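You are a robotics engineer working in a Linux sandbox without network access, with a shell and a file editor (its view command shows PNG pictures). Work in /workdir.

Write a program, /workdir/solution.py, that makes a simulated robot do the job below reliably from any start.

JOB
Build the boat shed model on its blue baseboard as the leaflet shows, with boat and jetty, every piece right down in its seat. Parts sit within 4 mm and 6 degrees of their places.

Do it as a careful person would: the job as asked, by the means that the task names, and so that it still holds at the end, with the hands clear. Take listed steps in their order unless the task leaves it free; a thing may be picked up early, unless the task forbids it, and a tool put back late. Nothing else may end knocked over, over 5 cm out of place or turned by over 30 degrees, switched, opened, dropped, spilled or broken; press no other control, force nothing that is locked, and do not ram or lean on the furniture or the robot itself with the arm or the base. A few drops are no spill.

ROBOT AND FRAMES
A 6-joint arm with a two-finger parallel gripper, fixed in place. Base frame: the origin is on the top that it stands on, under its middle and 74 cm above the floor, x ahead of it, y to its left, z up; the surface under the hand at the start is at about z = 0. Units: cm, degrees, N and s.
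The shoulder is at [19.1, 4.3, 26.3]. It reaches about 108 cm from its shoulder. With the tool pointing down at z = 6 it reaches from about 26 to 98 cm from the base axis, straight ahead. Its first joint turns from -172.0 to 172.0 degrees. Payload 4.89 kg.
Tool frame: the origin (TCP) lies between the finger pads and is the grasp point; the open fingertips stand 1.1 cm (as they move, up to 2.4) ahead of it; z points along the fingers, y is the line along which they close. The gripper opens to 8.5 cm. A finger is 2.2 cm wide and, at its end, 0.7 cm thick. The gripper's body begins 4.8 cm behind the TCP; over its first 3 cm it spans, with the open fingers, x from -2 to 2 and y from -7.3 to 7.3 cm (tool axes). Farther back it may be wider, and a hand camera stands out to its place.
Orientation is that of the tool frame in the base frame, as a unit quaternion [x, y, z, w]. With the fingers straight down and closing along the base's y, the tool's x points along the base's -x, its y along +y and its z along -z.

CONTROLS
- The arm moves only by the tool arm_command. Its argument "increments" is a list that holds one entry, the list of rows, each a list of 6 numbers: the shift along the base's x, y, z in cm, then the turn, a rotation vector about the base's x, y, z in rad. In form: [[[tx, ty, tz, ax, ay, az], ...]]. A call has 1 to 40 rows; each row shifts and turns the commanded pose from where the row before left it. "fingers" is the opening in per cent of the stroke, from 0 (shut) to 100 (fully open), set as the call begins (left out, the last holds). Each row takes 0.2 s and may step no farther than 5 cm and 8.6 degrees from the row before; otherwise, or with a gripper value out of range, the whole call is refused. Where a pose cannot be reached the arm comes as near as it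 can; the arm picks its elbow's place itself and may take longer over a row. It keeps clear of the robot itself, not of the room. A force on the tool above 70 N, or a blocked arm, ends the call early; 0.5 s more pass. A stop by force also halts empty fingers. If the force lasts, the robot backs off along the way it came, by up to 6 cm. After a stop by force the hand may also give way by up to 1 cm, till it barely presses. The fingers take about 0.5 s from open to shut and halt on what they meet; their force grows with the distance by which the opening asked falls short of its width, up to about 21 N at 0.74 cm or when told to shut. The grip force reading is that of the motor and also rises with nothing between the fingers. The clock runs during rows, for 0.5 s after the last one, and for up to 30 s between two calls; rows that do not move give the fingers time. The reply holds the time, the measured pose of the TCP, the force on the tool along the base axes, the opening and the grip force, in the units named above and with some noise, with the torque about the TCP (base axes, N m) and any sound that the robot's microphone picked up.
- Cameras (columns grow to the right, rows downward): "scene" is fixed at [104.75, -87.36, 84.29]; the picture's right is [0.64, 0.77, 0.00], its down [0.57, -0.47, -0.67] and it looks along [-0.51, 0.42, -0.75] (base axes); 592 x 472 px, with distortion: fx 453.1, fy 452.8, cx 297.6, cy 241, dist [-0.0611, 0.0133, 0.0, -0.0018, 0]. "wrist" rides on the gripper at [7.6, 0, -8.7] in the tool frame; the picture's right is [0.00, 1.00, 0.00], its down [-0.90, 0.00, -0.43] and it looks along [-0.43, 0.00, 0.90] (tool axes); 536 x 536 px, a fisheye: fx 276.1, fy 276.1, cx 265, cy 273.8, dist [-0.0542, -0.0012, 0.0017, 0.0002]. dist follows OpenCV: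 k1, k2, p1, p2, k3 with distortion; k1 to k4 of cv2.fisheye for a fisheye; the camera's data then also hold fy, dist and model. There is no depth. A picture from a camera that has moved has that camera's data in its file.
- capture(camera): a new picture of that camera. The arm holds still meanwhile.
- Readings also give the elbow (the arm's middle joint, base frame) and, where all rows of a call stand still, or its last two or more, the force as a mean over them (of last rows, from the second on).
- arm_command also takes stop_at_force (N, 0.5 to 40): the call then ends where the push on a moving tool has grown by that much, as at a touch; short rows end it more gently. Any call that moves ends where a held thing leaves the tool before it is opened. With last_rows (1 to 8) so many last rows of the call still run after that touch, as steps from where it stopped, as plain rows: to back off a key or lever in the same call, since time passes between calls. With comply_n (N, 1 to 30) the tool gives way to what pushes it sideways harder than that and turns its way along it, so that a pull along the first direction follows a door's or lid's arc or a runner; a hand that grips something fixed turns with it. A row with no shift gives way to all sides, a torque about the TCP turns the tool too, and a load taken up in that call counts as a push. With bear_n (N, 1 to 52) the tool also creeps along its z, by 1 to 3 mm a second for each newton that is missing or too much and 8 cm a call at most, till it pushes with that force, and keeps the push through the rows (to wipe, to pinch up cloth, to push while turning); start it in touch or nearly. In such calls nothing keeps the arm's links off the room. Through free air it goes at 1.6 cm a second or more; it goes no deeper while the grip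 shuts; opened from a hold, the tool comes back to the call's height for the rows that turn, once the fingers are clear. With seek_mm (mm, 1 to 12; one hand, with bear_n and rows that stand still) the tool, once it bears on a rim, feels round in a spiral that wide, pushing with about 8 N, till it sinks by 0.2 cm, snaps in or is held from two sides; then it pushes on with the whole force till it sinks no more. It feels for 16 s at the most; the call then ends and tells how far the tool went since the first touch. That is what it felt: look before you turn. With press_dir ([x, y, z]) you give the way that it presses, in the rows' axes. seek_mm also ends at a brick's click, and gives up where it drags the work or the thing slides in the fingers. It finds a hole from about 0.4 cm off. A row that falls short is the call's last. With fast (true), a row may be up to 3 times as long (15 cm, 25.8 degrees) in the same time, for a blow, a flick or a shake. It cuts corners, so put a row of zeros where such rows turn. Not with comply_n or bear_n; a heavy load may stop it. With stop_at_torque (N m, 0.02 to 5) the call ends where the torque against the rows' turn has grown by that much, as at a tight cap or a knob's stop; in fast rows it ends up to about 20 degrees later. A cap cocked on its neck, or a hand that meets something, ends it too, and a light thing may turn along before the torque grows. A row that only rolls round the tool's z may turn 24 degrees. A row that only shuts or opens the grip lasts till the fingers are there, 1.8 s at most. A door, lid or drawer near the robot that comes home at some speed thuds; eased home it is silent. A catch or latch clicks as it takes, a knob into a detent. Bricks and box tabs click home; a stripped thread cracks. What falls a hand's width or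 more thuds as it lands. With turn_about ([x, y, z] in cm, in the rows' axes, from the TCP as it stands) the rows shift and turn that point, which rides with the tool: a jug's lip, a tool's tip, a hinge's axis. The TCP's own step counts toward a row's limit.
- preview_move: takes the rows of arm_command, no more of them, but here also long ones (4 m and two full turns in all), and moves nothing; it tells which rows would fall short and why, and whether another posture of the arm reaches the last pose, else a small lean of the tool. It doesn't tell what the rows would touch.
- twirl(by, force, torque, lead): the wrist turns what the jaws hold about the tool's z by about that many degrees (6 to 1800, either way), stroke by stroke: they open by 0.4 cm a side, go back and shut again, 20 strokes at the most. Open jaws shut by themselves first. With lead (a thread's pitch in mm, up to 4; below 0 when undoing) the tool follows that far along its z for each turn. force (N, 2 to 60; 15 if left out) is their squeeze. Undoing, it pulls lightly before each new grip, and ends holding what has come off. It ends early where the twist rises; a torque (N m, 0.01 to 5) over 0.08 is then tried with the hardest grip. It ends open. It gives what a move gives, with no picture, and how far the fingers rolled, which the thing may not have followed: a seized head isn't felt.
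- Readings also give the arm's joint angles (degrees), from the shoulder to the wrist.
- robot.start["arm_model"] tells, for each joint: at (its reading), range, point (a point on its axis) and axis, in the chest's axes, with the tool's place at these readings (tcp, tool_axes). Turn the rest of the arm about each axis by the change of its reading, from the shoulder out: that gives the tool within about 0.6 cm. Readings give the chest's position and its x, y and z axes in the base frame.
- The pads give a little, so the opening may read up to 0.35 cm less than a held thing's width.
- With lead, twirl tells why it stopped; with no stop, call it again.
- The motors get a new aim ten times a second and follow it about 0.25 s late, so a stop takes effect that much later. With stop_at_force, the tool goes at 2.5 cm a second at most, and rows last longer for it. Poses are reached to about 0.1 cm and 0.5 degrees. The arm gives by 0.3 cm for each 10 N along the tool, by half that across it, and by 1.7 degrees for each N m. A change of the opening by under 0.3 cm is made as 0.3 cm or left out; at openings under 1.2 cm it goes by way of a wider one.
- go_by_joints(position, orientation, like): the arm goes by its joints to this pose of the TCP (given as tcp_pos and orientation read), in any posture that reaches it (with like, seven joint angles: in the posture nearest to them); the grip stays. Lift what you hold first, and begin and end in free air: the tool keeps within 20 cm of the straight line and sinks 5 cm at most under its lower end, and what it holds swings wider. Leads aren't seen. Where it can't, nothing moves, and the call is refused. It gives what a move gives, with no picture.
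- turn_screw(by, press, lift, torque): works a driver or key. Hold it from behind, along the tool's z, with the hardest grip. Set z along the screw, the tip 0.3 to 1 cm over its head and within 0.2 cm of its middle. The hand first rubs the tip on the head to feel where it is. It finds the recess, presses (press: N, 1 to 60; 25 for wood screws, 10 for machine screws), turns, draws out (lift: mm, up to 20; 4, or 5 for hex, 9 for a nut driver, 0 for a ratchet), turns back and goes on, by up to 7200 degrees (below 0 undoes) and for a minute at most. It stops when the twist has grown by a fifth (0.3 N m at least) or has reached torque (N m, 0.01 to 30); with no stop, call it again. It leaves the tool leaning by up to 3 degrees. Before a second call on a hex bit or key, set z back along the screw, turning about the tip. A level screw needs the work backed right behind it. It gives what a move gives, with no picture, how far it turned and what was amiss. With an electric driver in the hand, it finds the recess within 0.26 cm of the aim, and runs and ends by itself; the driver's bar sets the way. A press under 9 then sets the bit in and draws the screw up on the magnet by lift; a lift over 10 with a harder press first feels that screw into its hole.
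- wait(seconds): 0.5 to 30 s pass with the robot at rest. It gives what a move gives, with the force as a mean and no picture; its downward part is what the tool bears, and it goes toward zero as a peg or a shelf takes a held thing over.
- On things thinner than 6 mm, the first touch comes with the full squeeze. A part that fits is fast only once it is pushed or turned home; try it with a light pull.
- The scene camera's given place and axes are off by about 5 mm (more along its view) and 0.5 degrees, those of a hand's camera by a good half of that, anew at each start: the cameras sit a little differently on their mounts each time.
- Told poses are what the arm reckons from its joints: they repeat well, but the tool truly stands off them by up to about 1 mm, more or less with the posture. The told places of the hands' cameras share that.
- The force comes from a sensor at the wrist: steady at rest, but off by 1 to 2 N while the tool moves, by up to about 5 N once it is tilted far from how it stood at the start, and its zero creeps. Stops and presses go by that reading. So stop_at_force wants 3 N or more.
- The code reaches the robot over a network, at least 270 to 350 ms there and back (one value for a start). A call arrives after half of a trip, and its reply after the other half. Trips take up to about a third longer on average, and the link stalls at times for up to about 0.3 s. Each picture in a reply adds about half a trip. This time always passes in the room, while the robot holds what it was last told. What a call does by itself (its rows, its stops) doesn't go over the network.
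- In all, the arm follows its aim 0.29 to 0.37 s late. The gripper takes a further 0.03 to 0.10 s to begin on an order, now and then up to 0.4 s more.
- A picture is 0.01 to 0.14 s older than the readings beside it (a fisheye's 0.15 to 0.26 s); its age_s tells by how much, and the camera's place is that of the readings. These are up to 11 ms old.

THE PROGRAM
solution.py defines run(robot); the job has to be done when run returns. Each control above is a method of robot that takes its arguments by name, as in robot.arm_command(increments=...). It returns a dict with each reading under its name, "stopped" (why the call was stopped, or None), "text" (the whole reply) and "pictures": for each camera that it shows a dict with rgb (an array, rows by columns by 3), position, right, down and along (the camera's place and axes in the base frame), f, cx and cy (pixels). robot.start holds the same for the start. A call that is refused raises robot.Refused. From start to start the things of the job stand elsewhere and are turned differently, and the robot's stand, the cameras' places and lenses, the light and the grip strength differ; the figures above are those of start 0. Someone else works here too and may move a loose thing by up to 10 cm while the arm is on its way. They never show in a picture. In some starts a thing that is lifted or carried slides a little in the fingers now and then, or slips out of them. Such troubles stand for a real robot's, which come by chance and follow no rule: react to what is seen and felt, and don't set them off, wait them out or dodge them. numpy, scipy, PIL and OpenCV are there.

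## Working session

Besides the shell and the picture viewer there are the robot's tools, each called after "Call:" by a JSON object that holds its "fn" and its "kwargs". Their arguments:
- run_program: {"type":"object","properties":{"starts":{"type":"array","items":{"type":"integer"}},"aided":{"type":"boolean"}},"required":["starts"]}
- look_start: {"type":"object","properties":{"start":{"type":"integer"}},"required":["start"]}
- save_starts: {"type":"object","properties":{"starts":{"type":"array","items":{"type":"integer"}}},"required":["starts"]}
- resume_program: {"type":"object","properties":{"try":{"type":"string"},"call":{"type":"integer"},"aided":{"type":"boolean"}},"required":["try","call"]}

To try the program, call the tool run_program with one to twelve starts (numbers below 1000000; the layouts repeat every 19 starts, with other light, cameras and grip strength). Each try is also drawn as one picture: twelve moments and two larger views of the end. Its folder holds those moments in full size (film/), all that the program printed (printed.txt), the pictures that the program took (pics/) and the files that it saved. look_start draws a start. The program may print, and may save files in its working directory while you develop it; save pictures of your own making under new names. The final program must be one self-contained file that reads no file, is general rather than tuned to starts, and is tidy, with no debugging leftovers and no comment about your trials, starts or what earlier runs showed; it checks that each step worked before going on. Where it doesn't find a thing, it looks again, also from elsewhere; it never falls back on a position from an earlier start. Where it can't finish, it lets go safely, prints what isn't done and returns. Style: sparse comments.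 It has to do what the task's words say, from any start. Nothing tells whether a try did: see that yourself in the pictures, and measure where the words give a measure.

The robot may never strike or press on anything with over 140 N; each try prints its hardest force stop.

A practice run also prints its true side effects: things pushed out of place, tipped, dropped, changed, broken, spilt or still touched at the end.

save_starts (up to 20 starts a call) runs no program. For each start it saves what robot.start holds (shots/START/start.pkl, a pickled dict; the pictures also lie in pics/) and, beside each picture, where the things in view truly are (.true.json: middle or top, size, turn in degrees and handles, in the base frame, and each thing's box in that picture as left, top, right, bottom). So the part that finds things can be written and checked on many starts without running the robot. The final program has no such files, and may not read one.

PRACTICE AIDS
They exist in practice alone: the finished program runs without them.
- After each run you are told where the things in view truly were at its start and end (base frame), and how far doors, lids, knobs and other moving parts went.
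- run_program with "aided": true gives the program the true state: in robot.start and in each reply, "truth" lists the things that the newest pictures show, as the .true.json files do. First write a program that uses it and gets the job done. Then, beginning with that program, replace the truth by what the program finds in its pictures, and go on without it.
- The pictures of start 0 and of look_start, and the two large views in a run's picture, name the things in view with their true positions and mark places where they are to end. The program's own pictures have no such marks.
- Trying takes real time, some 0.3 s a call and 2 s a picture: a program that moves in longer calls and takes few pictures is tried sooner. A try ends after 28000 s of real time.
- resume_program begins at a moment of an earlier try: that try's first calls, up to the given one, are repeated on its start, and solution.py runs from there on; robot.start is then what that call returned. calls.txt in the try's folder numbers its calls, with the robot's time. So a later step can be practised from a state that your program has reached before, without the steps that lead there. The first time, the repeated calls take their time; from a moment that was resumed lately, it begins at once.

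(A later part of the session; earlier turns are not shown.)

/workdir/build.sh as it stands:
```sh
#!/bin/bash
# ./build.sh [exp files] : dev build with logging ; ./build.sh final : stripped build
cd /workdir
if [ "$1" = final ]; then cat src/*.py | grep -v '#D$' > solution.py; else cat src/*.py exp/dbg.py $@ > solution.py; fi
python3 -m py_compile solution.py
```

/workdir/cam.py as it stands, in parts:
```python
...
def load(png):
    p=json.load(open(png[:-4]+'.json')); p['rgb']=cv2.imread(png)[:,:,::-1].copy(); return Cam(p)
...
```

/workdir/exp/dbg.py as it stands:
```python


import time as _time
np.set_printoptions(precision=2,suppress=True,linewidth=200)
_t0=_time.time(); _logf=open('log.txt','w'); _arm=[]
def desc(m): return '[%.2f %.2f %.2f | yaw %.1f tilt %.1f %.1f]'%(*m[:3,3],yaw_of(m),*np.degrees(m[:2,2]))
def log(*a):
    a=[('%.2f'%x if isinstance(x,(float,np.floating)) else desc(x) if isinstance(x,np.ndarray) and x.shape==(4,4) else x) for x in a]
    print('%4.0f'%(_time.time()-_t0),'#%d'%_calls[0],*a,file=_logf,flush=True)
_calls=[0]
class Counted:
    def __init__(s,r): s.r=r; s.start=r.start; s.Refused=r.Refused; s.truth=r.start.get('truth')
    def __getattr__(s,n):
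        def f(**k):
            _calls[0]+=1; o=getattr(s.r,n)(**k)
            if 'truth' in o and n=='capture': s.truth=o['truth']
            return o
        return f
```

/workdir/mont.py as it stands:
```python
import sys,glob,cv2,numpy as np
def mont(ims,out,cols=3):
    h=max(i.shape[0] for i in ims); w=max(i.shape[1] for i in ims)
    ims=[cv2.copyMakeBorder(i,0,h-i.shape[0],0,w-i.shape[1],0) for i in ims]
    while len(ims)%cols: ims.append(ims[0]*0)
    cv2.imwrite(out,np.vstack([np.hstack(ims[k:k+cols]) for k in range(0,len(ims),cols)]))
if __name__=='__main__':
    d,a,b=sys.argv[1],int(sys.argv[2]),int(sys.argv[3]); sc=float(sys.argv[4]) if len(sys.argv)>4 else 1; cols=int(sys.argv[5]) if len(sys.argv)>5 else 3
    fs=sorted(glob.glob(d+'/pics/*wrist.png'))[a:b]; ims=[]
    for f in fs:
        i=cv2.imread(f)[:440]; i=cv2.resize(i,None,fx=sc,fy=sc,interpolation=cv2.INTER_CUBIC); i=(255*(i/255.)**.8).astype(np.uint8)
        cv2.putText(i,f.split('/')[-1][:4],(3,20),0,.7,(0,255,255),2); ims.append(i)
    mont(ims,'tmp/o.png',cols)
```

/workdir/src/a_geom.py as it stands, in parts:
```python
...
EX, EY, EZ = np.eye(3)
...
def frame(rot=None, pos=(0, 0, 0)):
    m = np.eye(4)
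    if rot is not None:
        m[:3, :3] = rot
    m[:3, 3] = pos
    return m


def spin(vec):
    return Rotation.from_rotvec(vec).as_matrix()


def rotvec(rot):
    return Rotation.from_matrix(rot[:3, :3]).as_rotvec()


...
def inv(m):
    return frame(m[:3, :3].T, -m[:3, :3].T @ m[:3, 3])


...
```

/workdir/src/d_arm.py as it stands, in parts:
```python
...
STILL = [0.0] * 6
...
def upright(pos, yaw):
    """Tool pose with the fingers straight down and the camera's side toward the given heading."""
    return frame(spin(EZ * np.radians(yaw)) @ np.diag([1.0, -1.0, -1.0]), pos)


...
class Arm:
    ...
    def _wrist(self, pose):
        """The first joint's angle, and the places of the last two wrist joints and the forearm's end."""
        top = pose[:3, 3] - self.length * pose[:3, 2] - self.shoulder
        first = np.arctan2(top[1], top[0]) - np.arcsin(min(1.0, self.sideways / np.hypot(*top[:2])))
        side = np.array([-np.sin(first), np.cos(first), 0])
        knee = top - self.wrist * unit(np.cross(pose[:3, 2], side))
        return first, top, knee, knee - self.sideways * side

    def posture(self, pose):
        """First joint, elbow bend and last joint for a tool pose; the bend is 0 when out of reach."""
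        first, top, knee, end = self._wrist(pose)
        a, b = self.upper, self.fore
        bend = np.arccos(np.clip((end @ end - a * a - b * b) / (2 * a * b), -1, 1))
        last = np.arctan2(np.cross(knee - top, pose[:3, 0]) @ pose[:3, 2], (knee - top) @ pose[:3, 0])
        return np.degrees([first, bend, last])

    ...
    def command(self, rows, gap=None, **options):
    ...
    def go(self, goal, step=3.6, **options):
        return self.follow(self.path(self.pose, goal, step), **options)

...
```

```bash
cd /workdir; cat > crop.py <<'E'
import sys,glob,cv2,numpy as np
from mont import mont
# crop.py run x0 y0 x1 y1 scale cols idx...   (idx = n-th wrist picture after the start picture)
d=sys.argv[1]; x0,y0,x1,y1=map(int,sys.argv[2:6]); sc=float(sys.argv[6]); cols=int(sys.argv[7])
fs=sorted(glob.glob(d+'/pics/*wrist.png'))[1:]
calls=[int(l.split()[0]) for l in open(d+'/calls.txt') if 'capture' in l]
allp=sorted(glob.glob(d+'/pics/*.png'))[2:]
m=dict(zip(calls,allp)); ims=[]
for k in sys.argv[8:]:
    i=cv2.imread(m[int(k)])[y0:y1,x0:x1]; i=cv2.resize(i,None,fx=sc,fy=sc,interpolation=cv2.INTER_CUBIC); i=(255*(i/255.)**.8).astype(np.uint8)
    cv2.putText(i,k,(3,20),0,.7,(0,255,255),2); ims.append(i)
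mont(ims,'tmp/o.png',cols)
E
python3 crop.py runs/008_start8 205 180 325 440 2.3 6 134 136 153 155 161 173 175 181 193 212 91 114
```

```text
(no output)
```

View /workdir/tmp/o.png

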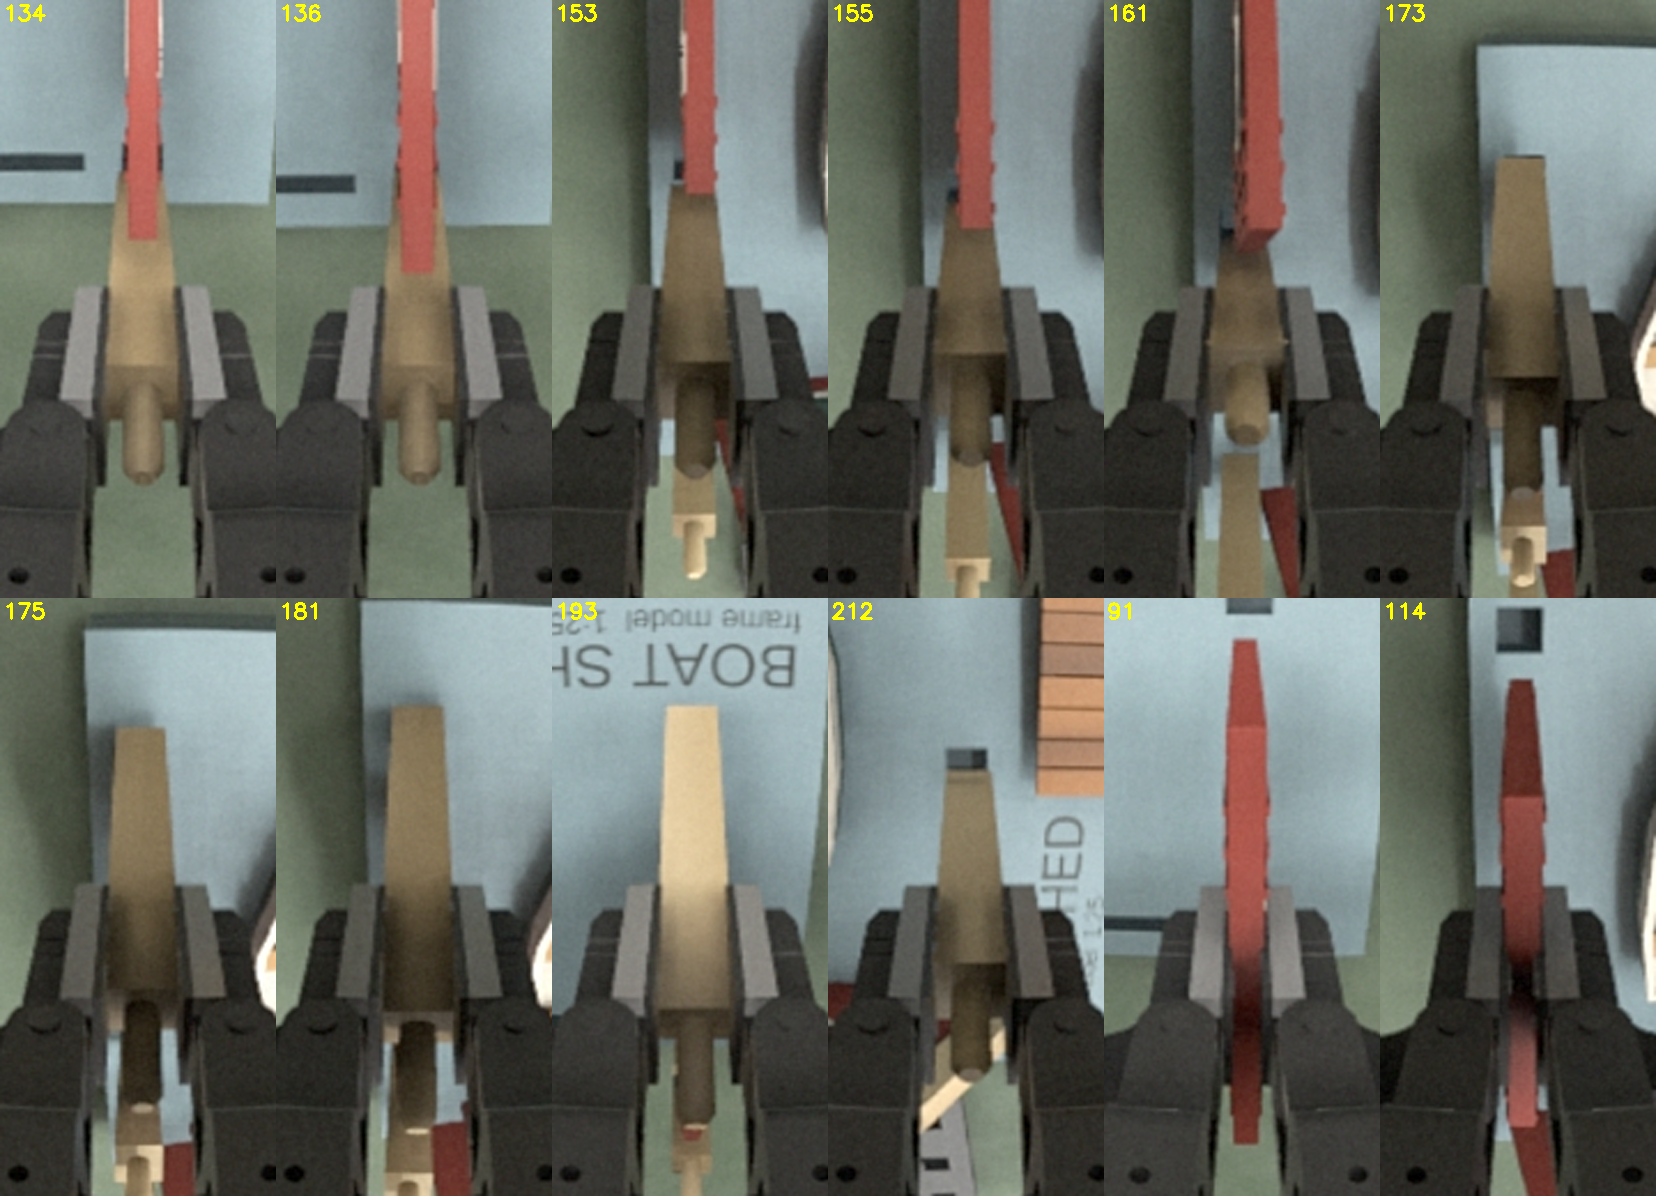

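```bash
cd /workdir; cat > exp/e4.py <<'E'


import pickle
def run(robot):
    a=Arm(robot); rng=np.random.default_rng(1); L=[]
    a.go(upright((35,-50,25),140),rest=3)
    for k in range(150):
        row=np.zeros(6)
        if k<40: row[:3]=rng.uniform(-.12,.12,3)
        elif k<80: row[3:]=np.radians(rng.uniform(-.6,.6,3))
        elif k<115: row[:3]=rng.integers(-2,3,3)*.1; row[3:]=np.radians(rng.integers(-2,3,3)*.5)
        else: row[:3]=rng.uniform(-.4,.4,3); row[3:]=np.radians(rng.uniform(-1.5,1.5,3))
        p=a.pose; a.command([row.tolist()]+[STILL]*2); q=a.pose
        if k%10==0: a.command([STILL]*3)
        L.append((row,p,q,a.pose))
    pickle.dump(L,open('steps.pkl','wb'))
E
./build.sh exp/e4.py
```

```text
(no output)
```

Call:
{"fn": "run_program", "kwargs": {"starts": [8], "aided": true}}

```text
start 8: the program ran to its end; ended at 256 s after 166 calls; force stops 0; side effects: none; picture: runs/009_start8/film.png
truly, at the start (base frame, cm): boat shed baseboard middle [34.6, -49.6, 1.9], turned 130.0 degrees; model post middle [52.6, -75.0, 6.2], turned 135.0 degrees; model post middle [49.2, -71.7, 6.2], turned 135.0 degrees; model post middle [45.9, -68.4, 6.2], turned 135.0 degrees; model post middle [56.0, -71.6, 6.2], turned 135.0 degrees; model post middle [52.6, -68.3, 6.2], turned 135.0 degrees; model post middle [49.3, -65.0, 6.2], turned 135.0 degrees; model window wall middle [65.8, -55.1, 4.7], turned 135.0 degrees; model window wall middle [62.2, -58.7, 4.7], turned 135.0 degrees; model door wall middle [58.7, -62.2, 4.7], turned 135.0 degrees; model rowing boat middle [35.1, -83.6, 1.2], turned -113.0 degrees; model jetty middle [72.6, -67.7, 1.9], turned -180.0 degrees; model wall beam middle [49.0, -30.1, 0.6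], turned 133.0 degrees; model wall beam middle [46.0, -36.9, 0.6], turned 140.0 degrees; model roof truss middle [19.5, -35.0, 3.8], turned 135.0 degrees; model roof truss middle [15.6, -31.1, 3.8], turned 135.0 degrees
truly, at the end (base frame, cm): boat shed baseboard middle [34.6, -49.6, 1.9], turned 130.0 degrees; model post middle [52.6, -75.0, 6.2], turned 135.0 degrees; model post middle [49.2, -71.7, 6.2], turned 135.0 degrees; model post middle [45.9, -68.4, 6.2], turned 135.0 degrees; model post middle [56.0, -71.6, 6.2], turned 135.0 degrees; model post middle [52.6, -68.3, 6.2], turned 135.0 degrees; model post middle [49.3, -65.0, 6.2], turned 135.0 degrees; model window wall middle [65.8, -55.1, 4.7], turned 135.0 degrees; model window wall middle [62.2, -58.7, 4.7], turned 135.0 degrees; model door wall middle [58.7, -62.2, 4.7], turned 135.0 degrees; model rowing boat middle [35.1, -83.6, 1.2], turned -113.0 degrees; model jetty middle [72.6, -67.7, 1.9], turned -180.0 degrees; model wall beam middle [49.0, -30.1, 0.6], turned 133.0 degrees; model wall beam middle [46.0, -36.9, 0.6], turned 140.0 degrees; model roof truss middle [19.5, -35.0, 3.8], turned 135.0 degrees; model roof truss middle [15.6, -31.1, 3.8], turned 135.0 degrees
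```

```bash
cd /workdir; cat > t13.py <<'E'
from dev import *
L=pickle.load(open('runs/009_start8/steps.pkl','rb'))
U=np.r_[[10]*3,[114.59]*3]
cmd=np.zeros(6); got=np.zeros(6); E=[]
for k,(row,p,q,q2) in enumerate(L):
    d=np.r_[q[:3,3]-p[:3,3],rotvec(q@inv(p))]*U; d2=np.r_[q2[:3,3]-q[:3,3],rotvec(q2@inv(q))]*U
    before=cmd-got+row*U
    cmd+=row*U; got+=d+d2
    E.append(np.r_[before,d])
    if k in list(range(0,12))+list(range(40,52))+list(range(80,94))+list(range(120,126)): print(k,(row*U).round(1),'|',d.round(1),'| res',(cmd-got).round(1), d2.round(1) if k%10==0 else '')
E
python3 t13.py
```

```text
0 [ 0.   1.1 -0.9  0.   0.   0. ] | [ 0.4  0.8  0.  -0.2  0.1  0.3] | res [-0.4  0.4 -0.9 -0.1 -0.2  0. ] [ 0.  -0.1  0.   0.3  0.1 -0.3]
1 [ 1.1 -0.5 -0.2  0.   0.   0. ] | [ 0.   0.   0.  -0.   0.   0.3] | res [ 0.7 -0.1 -1.  -0.1 -0.2 -0.3] 
2 [ 0.8 -0.2  0.1  0.   0.   0. ] | [ 1.1 -0.4  0.1 -0.1 -0.2 -0.3] | res [ 0.4  0.1 -1.  -0.   0.   0. ] 
3 [-1.1  0.6  0.1  0.   0.   0. ] | [-1.1  0.4  0.   0.   0.   0. ] | res [ 0.4  0.3 -0.9 -0.   0.   0. ] 
4 [-0.4  0.7 -0.5  0.   0.   0. ] | [-0.4  1.5 -1.3 -0.2  0.1  0.3] | res [ 0.3 -0.5 -0.1  0.2 -0.1 -0.3] 
5 [-0.1 -0.9 -0.2  0.   0.   0. ] | [ 0.7 -1.4  0.2  0.3  0.1 -0.3] | res [-0.5  0.  -0.5 -0.1 -0.2  0. ] 
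6 [-0.7 -0.6  0.6  0.   0.   0. ] | [-0.9 -1.   0.8 -0.3 -0.1 -0. ] | res [-0.3  0.5 -0.7  0.2 -0.1  0. ] 
7 [-0.5 -0.   1.2  0.   0.   0. ] | [-0.6  0.7  1.   0.3  0.1  0. ] | res [-0.2 -0.3 -0.6 -0.1 -0.2  0. ] 
8 [1.1 0.5 0.1 0.  0.  0. ] | [ 0.7 -0.4  0.  -0.   0.   0.3] | res [ 0.2  0.7 -0.5 -0.1 -0.2 -0.3] 
9 [-0.5 -0.8  1.1  0.   0.   0. ] | [ 0.1  0.   0.9 -0.3 -0.1 -0.3] | res [-0.4 -0.1 -0.3  0.2 -0.1  0. ] 
10 [ 0.  -0.9  0.3  0.   0.   0. ] | [-0.3 -0.9  0.   0.3  0.1  0. ] | res [-0.1 -0.2  0.  -0.1 -0.2  0. ] [0. 0. 0. 0. 0. 0.]
11 [0.7 0.3 1.  0.  0.  0. ] | [ 0.7 -0.4  0.8 -0.   0.   0.3] | res [-0.1  0.5  0.2 -0.1 -0.2 -0.3] 
40 [0.  0.  0.  0.2 0.8 0.5] | [-0.9  0.5  0.   0.5  0.8  1.2] | res [ 0.1 -0.3 -1.  -0.2 -0.3 -0.5] [ 0.   0.   0.  -0.  -0.  -0.2]
41 [ 0.   0.   0.  -0.3 -0.1 -0.3] | [0. 0. 0. 0. 0. 0.] | res [ 0.1 -0.3 -1.  -0.5 -0.4 -0.8] 
42 [ 0.   0.   0.  -0.9 -0.7 -0.5] | [-0.1  0.2  0.  -1.3 -0.3 -0.7] | res [ 0.2 -0.5 -1.  -0.1 -0.8 -0.6] 
43 [ 0.   0.   0.  -0.4 -0.4  0.2] | [ 0.9 -0.6  0.  -0.5 -0.8 -0.3] | res [-0.7  0.1 -1.  -0.  -0.5 -0.1] 
44 [0.  0.  0.  1.1 0.7 0.7] | [-0.8  0.4  0.   1.2  0.   1. ] | res [ 0.1 -0.3 -1.  -0.1  0.1 -0.4] 
45 [0.  0.  0.  0.6 0.2 1. ] | [0.1 0.  0.  0.6 1.  1.2] | res [ 0.  -0.3 -1.  -0.1 -0.7 -0.7] 
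46 [ 0.   0.   0.   0.5  0.  -1. ] | [ 0.  -0.1  0.  -0.   0.  -1.2] | res [ 0.  -0.2 -1.   0.3 -0.7 -0.4] 
47 [ 0.   0.   0.  -0.  -0.7 -0.9] | [ 0.   0.  -0.1  0.8 -0.5 -1. ] | res [ 0.  -0.2 -0.9 -0.5 -0.8 -0.3] 
48 [ 0.   0.   0.   0.   0.7 -0.5] | [0. 0. 0. 0. 0. 0.] | res [ 0.  -0.2 -0.9 -0.5 -0.1 -0.8] 
49 [ 0.   0.   0.   0.6  0.1 -0.8] | [ 0.   0.   0.   0.2 -0.1 -0.7] | res [ 0.  -0.2 -0.9 -0.  -0.  -0.9] 
50 [ 0.   0.   0.   1.1 -0.2 -0.5] | [ 0.  -0.2 -0.1  1.4  0.5 -0.9] | res [ 0.  -0.1 -0.9 -0.3 -0.7 -0.5] [0.  0.1 0.1 0.  0.  0. ]
51 [ 0.   0.   0.   0.8 -0.9  0.6] | [ 0.  -0.1 -0.1  0.7 -0.8  0.9] | res [ 0.   0.  -0.8 -0.2 -0.8 -0.8] 
80 [-2. -2.  1. -1. -2. -2.] | [-2.  -2.7  1.2 -1.  -1.8 -2.2] | res [-0.5  0.7 -0.3 -0.4 -0.5 -0.1] [0.1 0.  0.  0.  0.  0. ]
81 [ 2.  0. -2. -1.  1. -1.] | [ 1.4  0.7 -2.3 -1.5  1.1 -0.7] | res [ 0.1  0.   0.   0.1 -0.6 -0.4] 
82 [ 1. -1.  1. -2.  2.  1.] | [ 1.4 -0.5  1.1 -1.   1.9  0.7] | res [-0.3 -0.5 -0.1 -0.9 -0.5 -0.1] 
83 [ 0.  1. -2.  1.  0. -2.] | [ 0.1 -0.1 -1.9 -0.  -0.  -2. ] | res [-0.4  0.6 -0.2  0.1 -0.5 -0.2] 
84 [-2.  0.  1.  1. -2. -2.] | [-2.  -0.1  1.1  1.  -1.9 -1.2] | res [-0.4  0.7 -0.3  0.2 -0.6 -0.9] 
85 [-1. -1. -2. -2. -1. -2.] | [-1.5 -0.2 -2.  -2.  -1.2 -2.3] | res [ 0.1 -0.1 -0.3  0.1 -0.4 -0.7] 
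86 [-2. -1. -1.  0. -2.  0.] | [-1.  -1.6 -1.4  0.6 -1.5  0. ] | res [-0.9  0.5  0.1 -0.5 -0.9 -0.7] 
87 [ 2.  2. -2. -1.  1. -2.] | [ 1.4  2.2 -1.2 -1.   0.4 -2. ] | res [-0.3  0.3 -0.7 -0.4 -0.4 -0.7] 
88 [ 0.  2.  1. -2. -1. -2.] | [-0.1  2.4  0.7 -2.  -1.2 -2.3] | res [-0.2 -0.1 -0.4 -0.5 -0.2 -0.4] 
89 [ 0.  2.  1.  1.  1. -1.] | [ 0.   1.2  1.3  0.7  0.9 -1. ] | res [-0.2  0.7 -0.7 -0.1 -0.1 -0.4] 
90 [ 2. -2. -2. -1.  0. -1.] | [ 1.8 -0.8 -2.4 -1.   0.7 -1. ] | res [ 0.  -0.5 -0.3 -0.2 -0.8 -0.4] [0. 0. 0. 0. 0. 0.]
91 [ 0.  2.  0.  0.  1. -2.] | [-0.1  1.3 -0.1  0.6  0.7 -2. ] | res [ 0.1  0.2 -0.2 -0.8 -0.5 -0.4] 
92 [ 2.  2. -2.  1.  2. -2.] | [ 2.8  1.9 -2.   0.2  2.1 -2.1] | res [-0.7  0.3 -0.2 -0.  -0.6 -0.3] 
93 [-2. -2.  2.  0.  2. -2.] | [-2.9 -1.9  1.9 -0.3  1.6 -2.1] | res [ 0.2  0.2 -0.1  0.3 -0.3 -0.3] 
120 [-0.6 -3.   3.7  1.1  2.  -0.9] | [-0.8 -3.1  4.   1.2  1.9 -0.8] | res [-0.  -0.  -0.4 -0.2 -0.3 -0.2] [ 0.   0.  -0.1  0.   0.   0. ]
121 [ 3.6  2.5  3.8 -1.8 -0.1 -0.7] | [ 3.7  1.7  3.1 -1.4 -0.3 -0.1] | res [-0.2  0.8  0.3 -0.5 -0.1 -0.8] 
122 [ 0.9 -2.  -3.2 -0.1  0.8 -0.7] | [ 0.6 -1.9 -3.  -0.3  1.4 -0.8] | res [ 0.2  0.7  0.2 -0.4 -0.7 -0.6] 
123 [ 3.9 -0.8 -1.6  1.9 -0.2 -1.4] | [ 4.5  0.1 -1.2  1.6  0.1 -1.5] | res [-0.4 -0.2 -0.2 -0.1 -1.  -0.4] 
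124 [-1.7  3.6  3.7  0.9 -1.3  1.3] | [-1.7  3.5  3.7  1.1 -1.8  1. ] | res [-0.5 -0.1 -0.3 -0.4 -0.5 -0.1] 
125 [-2.3 -1.4  0.3 -0.6 -0.9  2.8] | [-2.1 -1.3 -0.1 -0.7 -1.   3.1] | res [-0.6 -0.2  0.2 -0.3 -0.4 -0.4] 
```

```bash
cd /workdir; cat > t13.py <<'E'
from dev import *
L=pickle.load(open('runs/009_start8/steps.pkl','rb'))
class R: pass
r=R(); r.start=pickle.load(open('shots/8/start.pkl','rb')); a=Arm(r)
def joints(p):
    first,top,knee,end=a._wrist(p); f,b,l=a.posture(p)
    fw=np.array([np.cos(first),np.sin(first),0]); side=np.cross(EZ,fw)
    el=np.arctan2(end[2],end@fw); br=np.radians(b)
    sh=90-np.degrees(el+np.arctan2(a.fore*np.sin(br),a.upper+a.fore*np.cos(br)))
    o=top-knee; w1=sh+b+np.degrees(np.arctan2(o[2],o@fw)); w2=np.degrees(np.arccos(-p[:3,2]@side))
    return np.array([f,sh,b,w1,w2,l])
print(joints(a.pose),r.start['joint angles'])
C=L[0][1].copy(); out=[]
for k,(row,p,q,q2) in enumerate(L):
    C=frame(spin(row[3:])@C[:3,:3],C[:3,3]+row[:3])
    out.append(np.r_[joints(C),joints(p),joints(q)])
out=np.array(out)
for k in list(range(0,16))+list(range(44,50)): print(k,'move',(out[k,12:]-out[k,6:12]).round(2),'cmd-got',(out[k,:6]-out[k,12:]).round(2))
d=out[:,12:]-out[:,6:12]; res=out[:,:6]-out[:,12:]
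for j in range(6): print(j,np.sort(np.abs(d[:,j]))[::6].round(2),'res',res[:,j].min().round(2),res[:,j].max().round(2))
E
python3 t13.py
```

```text
[-52.567 -14.817 125.444 110.627  90.    -52.567] [-52.6, -14.8, 0.0, 125.5, 110.7, 90.0, -52.6]
0 move [ 0.09 -0.09  0.15  0.15 -0.07 -0.05] cmd-got [-0.06  0.03  0.08  0.01  0.07  0.09]
1 move [-0.    0.   -0.   -0.    0.   -0.15] cmd-got [0.03 0.08 0.09 0.23 0.09 0.17]
2 move [ 0.06  0.07 -0.09  0.05  0.09  0.2 ] cmd-got [ 0.04  0.08  0.06  0.14 -0.    0.04]
3 move [-0.1  -0.11  0.15  0.04  0.   -0.1 ] cmd-got [ 0.04  0.05  0.09  0.14 -0.    0.04]
4 move [ 0.03 -0.13  0.42  0.38 -0.07 -0.11] cmd-got [-0.01  0.11 -0.16 -0.14  0.07  0.14]
5 move [ 0.04  0.25 -0.41 -0.32 -0.02  0.18] cmd-got [-0.08 -0.04  0.16  0.19  0.09 -0.08]
6 move [-0.13 -0.07  0.    0.1   0.02 -0.13] cmd-got [-0.04  0.01  0.08 -0.    0.07 -0.04]
7 move [-0.03 -0.11 -0.07 -0.34 -0.02 -0.03] cmd-got [-0.07  0.01  0.1   0.18  0.09 -0.07]
8 move [ 0.06  0.09 -0.12 -0.03 -0.   -0.09] cmd-got [ 0.   -0.07  0.19  0.19  0.09  0.15]
9 move [-0.   -0.12  0.06  0.1   0.02  0.15] cmd-got [-0.08  0.03 -0.03 -0.09  0.07 -0.08]
10 move [-0.05  0.15 -0.24 -0.25 -0.02 -0.05] cmd-got [-0.05 -0.03  0.05  0.09  0.09 -0.05]
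11 move [ 0.06  0.04 -0.18 -0.14 -0.   -0.09] cmd-got [-0.04 -0.12  0.14  0.09  0.09  0.11]
12 move [-0.09 -0.11  0.11  0.    0.    0.06] cmd-got [-0.05 -0.08  0.13  0.12  0.09 -0.05]
13 move [-0.06 -0.19  0.09 -0.1   0.   -0.06] cmd-got [-0.09 -0.05  0.12  0.14  0.09 -0.09]
14 move [-0.06 -0.   -0.16 -0.16  0.   -0.06] cmd-got [-0.02 -0.02  0.11  0.16  0.09 -0.02]
15 move [-0.01 -0.12  0.06  0.1   0.02 -0.01] cmd-got [-0.01  0.06  0.   -0.03  0.07 -0.01]
44 move [-0.13  0.13 -0.35 -0.81  0.16 -0.64] cmd-got [ 0.04  0.08  0.07  0.21 -0.07  0.25]
45 move [ 0.18  0.23 -0.43 -0.63 -0.4  -0.44] cmd-got [-0.13 -0.01  0.22  0.36  0.3   0.2 ]
46 move [-0.    0.01 -0.02 -0.01  0.    0.61] cmd-got [-0.16  0.06  0.06  0.06  0.36  0.06]
47 move [-0.16  0.09 -0.18 -0.4   0.36  0.35] cmd-got [-0.14 -0.11  0.39  0.63  0.33  0.01]
48 move [0. 0. 0. 0. 0. 0.] cmd-got [-0.   -0.03  0.25  0.47  0.    0.4 ]
49 move [-0.03  0.03 -0.06 -0.13  0.07  0.33] cmd-got [ 0.    0.06  0.07  0.15 -0.    0.46]
0 [0.   0.   0.   0.01 0.02 0.03 0.04 0.05 0.06 0.06 0.07 0.08 0.1  0.11 0.14 0.16 0.19 0.22 0.33 0.36 0.41 0.45 0.5  0.55 0.63] res -0.27 0.05
1 [0.   0.   0.01 0.01 0.03 0.04 0.05 0.07 0.09 0.1  0.11 0.13 0.14 0.15 0.17 0.21 0.21 0.23 0.25 0.3  0.34 0.37 0.44 0.54 0.75] res -0.31 0.11
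2 [0.   0.   0.01 0.02 0.05 0.06 0.08 0.11 0.13 0.17 0.19 0.22 0.24 0.26 0.31 0.35 0.38 0.42 0.45 0.5  0.56 0.64 0.79 1.17 1.42] res -0.16 0.57
3 [0.   0.   0.01 0.03 0.05 0.07 0.1  0.11 0.15 0.2  0.24 0.26 0.37 0.47 0.53 0.63 0.7  0.81 0.86 0.96 1.06 1.12 1.48 1.74 2.16] res -0.16 0.85
4 [0.   0.   0.   0.   0.   0.   0.02 0.02 0.03 0.07 0.07 0.09 0.17 0.23 0.28 0.33 0.38 0.42 0.51 0.64 0.7  0.78 0.93 1.05 1.31] res -0.11 0.57
5 [0.   0.   0.02 0.04 0.06 0.07 0.08 0.09 0.1  0.15 0.19 0.3  0.36 0.4  0.47 0.5  0.52 0.64 0.68 0.73 0.85 0.89 1.03 1.15 1.38] res -0.29 0.46
```

```bash
cd /workdir; cat >> t13.py <<'E'
print('---')
P0=L[0][1]; C=L[0][1].copy()
for k,(row,p,q,q2) in enumerate(L[:26]):
    C=frame(spin(row[3:])@C[:3,:3],C[:3,3]+row[:3])
    print(k,((C[:3,3]-P0[:3,3])*10).round(2),((q[:3,3]-P0[:3,3])*10).round(1),np.degrees(rotvec(q@inv(P0))).round(2),(joints(q)-joints(P0)).round(2))
E
python3 t13.py | sed -n '/---/,$p'; ls exp; grep -n "def run" -A25 runs/004_start10/solution.py | head -50
```

```text
---
0 [ 0.03  1.08 -0.85] [0.4 0.8 0. ] [-0.11  0.04  0.15] [ 0.09 -0.09  0.15  0.15 -0.07 -0.05]
1 [ 1.11  0.63 -1.04] [0.4 0.7 0. ] [0.04 0.11 0.15] [ 0.1  -0.01 -0.   -0.08 -0.09 -0.05]
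2 [ 1.89  0.41 -0.92] [1.5 0.3 0.1] [0. 0. 0.] [ 0.16  0.06 -0.09 -0.03 -0.    0.16]
3 [ 0.76  1.02 -0.83] [0.4 0.7 0.1] [0. 0. 0.] [ 0.06 -0.06  0.06  0.   -0.    0.06]
4 [ 0.35  1.71 -1.3 ] [ 0.   2.2 -1.2] [-0.11  0.04  0.15] [ 0.09 -0.19  0.48  0.38 -0.07 -0.05]
5 [ 0.24  0.83 -1.53] [ 0.7  0.8 -1. ] [ 0.04  0.11 -0.  ] [ 0.13  0.06  0.07  0.06 -0.09  0.13]
6 [-0.47  0.26 -0.93] [-0.2 -0.2 -0.2] [-0.11  0.04 -0.  ] [ 0.   -0.01  0.07  0.15 -0.07  0.  ]
7 [-1.    0.23  0.22] [-0.8  0.5  0.8] [ 0.04  0.11 -0.  ] [-0.02 -0.12  0.   -0.18 -0.09 -0.02]
8 [0.11 0.77 0.32] [-0.1  0.1  0.8] [0.04 0.11 0.15] [ 0.03 -0.03 -0.11 -0.21 -0.09 -0.11]
9 [-0.43 -0.05  1.45] [0.  0.1 1.7] [-0.11  0.04 -0.  ] [ 0.03 -0.15 -0.06 -0.11 -0.07  0.03]
10 [-0.39 -0.97  1.75] [-0.3 -0.8  1.7] [ 0.04  0.11 -0.  ] [-0.01 -0.   -0.3  -0.37 -0.09 -0.01]
11 [ 0.27 -0.7   2.75] [ 0.4 -1.2  2.5] [0.04 0.11 0.15] [ 0.04  0.04 -0.48 -0.51 -0.09 -0.1 ]
12 [-0.83 -0.63  2.65] [-0.6 -0.9  2.7] [ 0.04  0.11 -0.  ] [-0.05 -0.07 -0.37 -0.51 -0.09 -0.05]
13 [-1.88 -0.29  3.5 ] [-1.4 -0.2  3.7] [ 0.04  0.11 -0.  ] [-0.1  -0.26 -0.28 -0.61 -0.09 -0.1 ]
14 [-1.66 -0.87  4.31] [-1.8 -1.   4.7] [ 0.04  0.11 -0.  ] [-0.17 -0.26 -0.45 -0.78 -0.09 -0.17]
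15 [-1.64 -0.84  4.92] [-1.8 -1.   5.6] [-0.11  0.04 -0.  ] [-0.18 -0.39 -0.38 -0.68 -0.07 -0.18]
16 [-2.48 -0.07  5.36] [-2.7 -0.6  5.8] [ 0.04  0.11 -0.  ] [-0.24 -0.43 -0.4  -0.9  -0.09 -0.24]
17 [-1.79 -0.81  6.08] [-1.6 -0.8  6.5] [ 0.04  0.11 -0.  ] [-0.14 -0.38 -0.58 -1.03 -0.09 -0.14]
18 [-2.53 -1.82  6.94] [-2.3 -1.9  7.5] [-0.11  0.04 -0.  ] [-0.25 -0.44 -0.63 -0.97 -0.07 -0.25]
19 [-1.67 -0.91  6.87] [-1.8 -0.9  7.8] [-0.11  0.04 -0.  ] [-0.17 -0.53 -0.55 -0.99 -0.07 -0.17]
20 [-2.21 -2.1   7.22] [-2.  -1.8  7.8] [ 0.04  0.11 -0.  ] [-0.21 -0.38 -0.8  -1.25 -0.09 -0.21]
21 [-1.68 -1.29  6.7 ] [-1.5 -0.9  7.4] [-0.    0.    0.15] [-0.17 -0.46 -0.61 -1.07  0.   -0.32]
22 [-2.36 -0.96  7.43] [-1.5 -0.9  7.4] [ 0.04  0.11 -0.  ] [-0.13 -0.42 -0.68 -1.17 -0.09 -0.13]
23 [-1.25 -1.8   7.39] [-0.9 -1.4  7.5] [0.04 0.11 0.15] [-0.09 -0.33 -0.81 -1.21 -0.09 -0.24]
24 [-0.3  -1.98  7.6 ] [ 0.1 -2.1  7.5] [0.04 0.11 0.15] [-0.01 -0.19 -0.99 -1.26 -0.09 -0.16]
25 [-1.44 -1.56  8.61] [-0.9 -1.4  8.2] [-0.07  0.15 -0.  ] [-0.06 -0.41 -0.8  -1.18 -0.16 -0.06]
dbg.py
e1.py
e2.py
e3.py
e4.py
494:def run(robot):
495-    a=Arm(robot); T=at(yaw=135)
496-    def P(u,v,z): return apply(T,[u,v,z])
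497-    def rep(n,g=None):
498-        l=a.last
499-        print(n,'t',l['time_s'],'err',None if g is None else np.r_[a.pose[:3,3]-g[:3,3],np.degrees(rotvec(a.pose@inv(g)))],'F',l['force'],l['ft_torque'],'gap',a.gap,l['grasp_force'],l['stopped'])
500-    g=upright([35,-48,20],135); a.go(g); rep('go',g); print(a.posture(a.pose),a.last['joint angles'])
501-    for k in range(2): a.command([[0.]*6]*2); rep('zero',g)
502-    for s in (1,1,1,1,-1,-1,-1,-1): a.command([[.03*s,0,0,0,0,0]]); rep('x%d'%s,g)
503-    for s in (1,1,1,-1,-1,-1): a.command([[0,0,0,.003*s,0,0]]); rep('rx%d'%s,g)
504-    for k in range(5): a.go(g); rep('corr',g)
505-    for gap in (6,4,3,2,1.2,0):
506-        a.grip(gap); rep('gap%g'%gap); a.look()
507-    cam=robot.start['pictures']['scene']; print(cam['position'],cam['along'])
508-    show=np.array(cam['position'])+np.array(cam['along'])*20
509-    def showit(ahead):
510-        home=a.pose.copy(); like=a.last['joint angles']
511-        for el,roll in ((0,90),(50,90)):
512-            h=unit((show-a.shoulder)*[1,1,0]); z=h*np.cos(np.radians(el))+EZ*np.sin(np.radians(el)); x=np.cross(EZ,h); R=np.c_[x,np.cross(z,x),z]
513-            try:
514-                a.read(robot.go_by_joints(position=list(show-z*ahead),orientation=list(Rotation.from_matrix(R).as_quat())))
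515-                rep('show'); print(a.last['joint angles']); a.look('scene')
516-            except robot.Refused as e: print('refused',e)
517-        a.read(robot.go_by_joints(position=list(home[:3,3]),orientation=list(Rotation.from_matrix(home[:3,:3]).as_quat()),like=like))
518-    for name,p,yaw,gap,ahead in [('post',P(-80.8,15.85,8.6),135,3.0,7),('wall',P(-85.5,2.45,8.0),135,2.5,5),('truss',P(-38.5,10.93,6.0),45,3.0,4)]:
519-        g=upright(p,yaw); up=shifted(g,[0,0,16])
```

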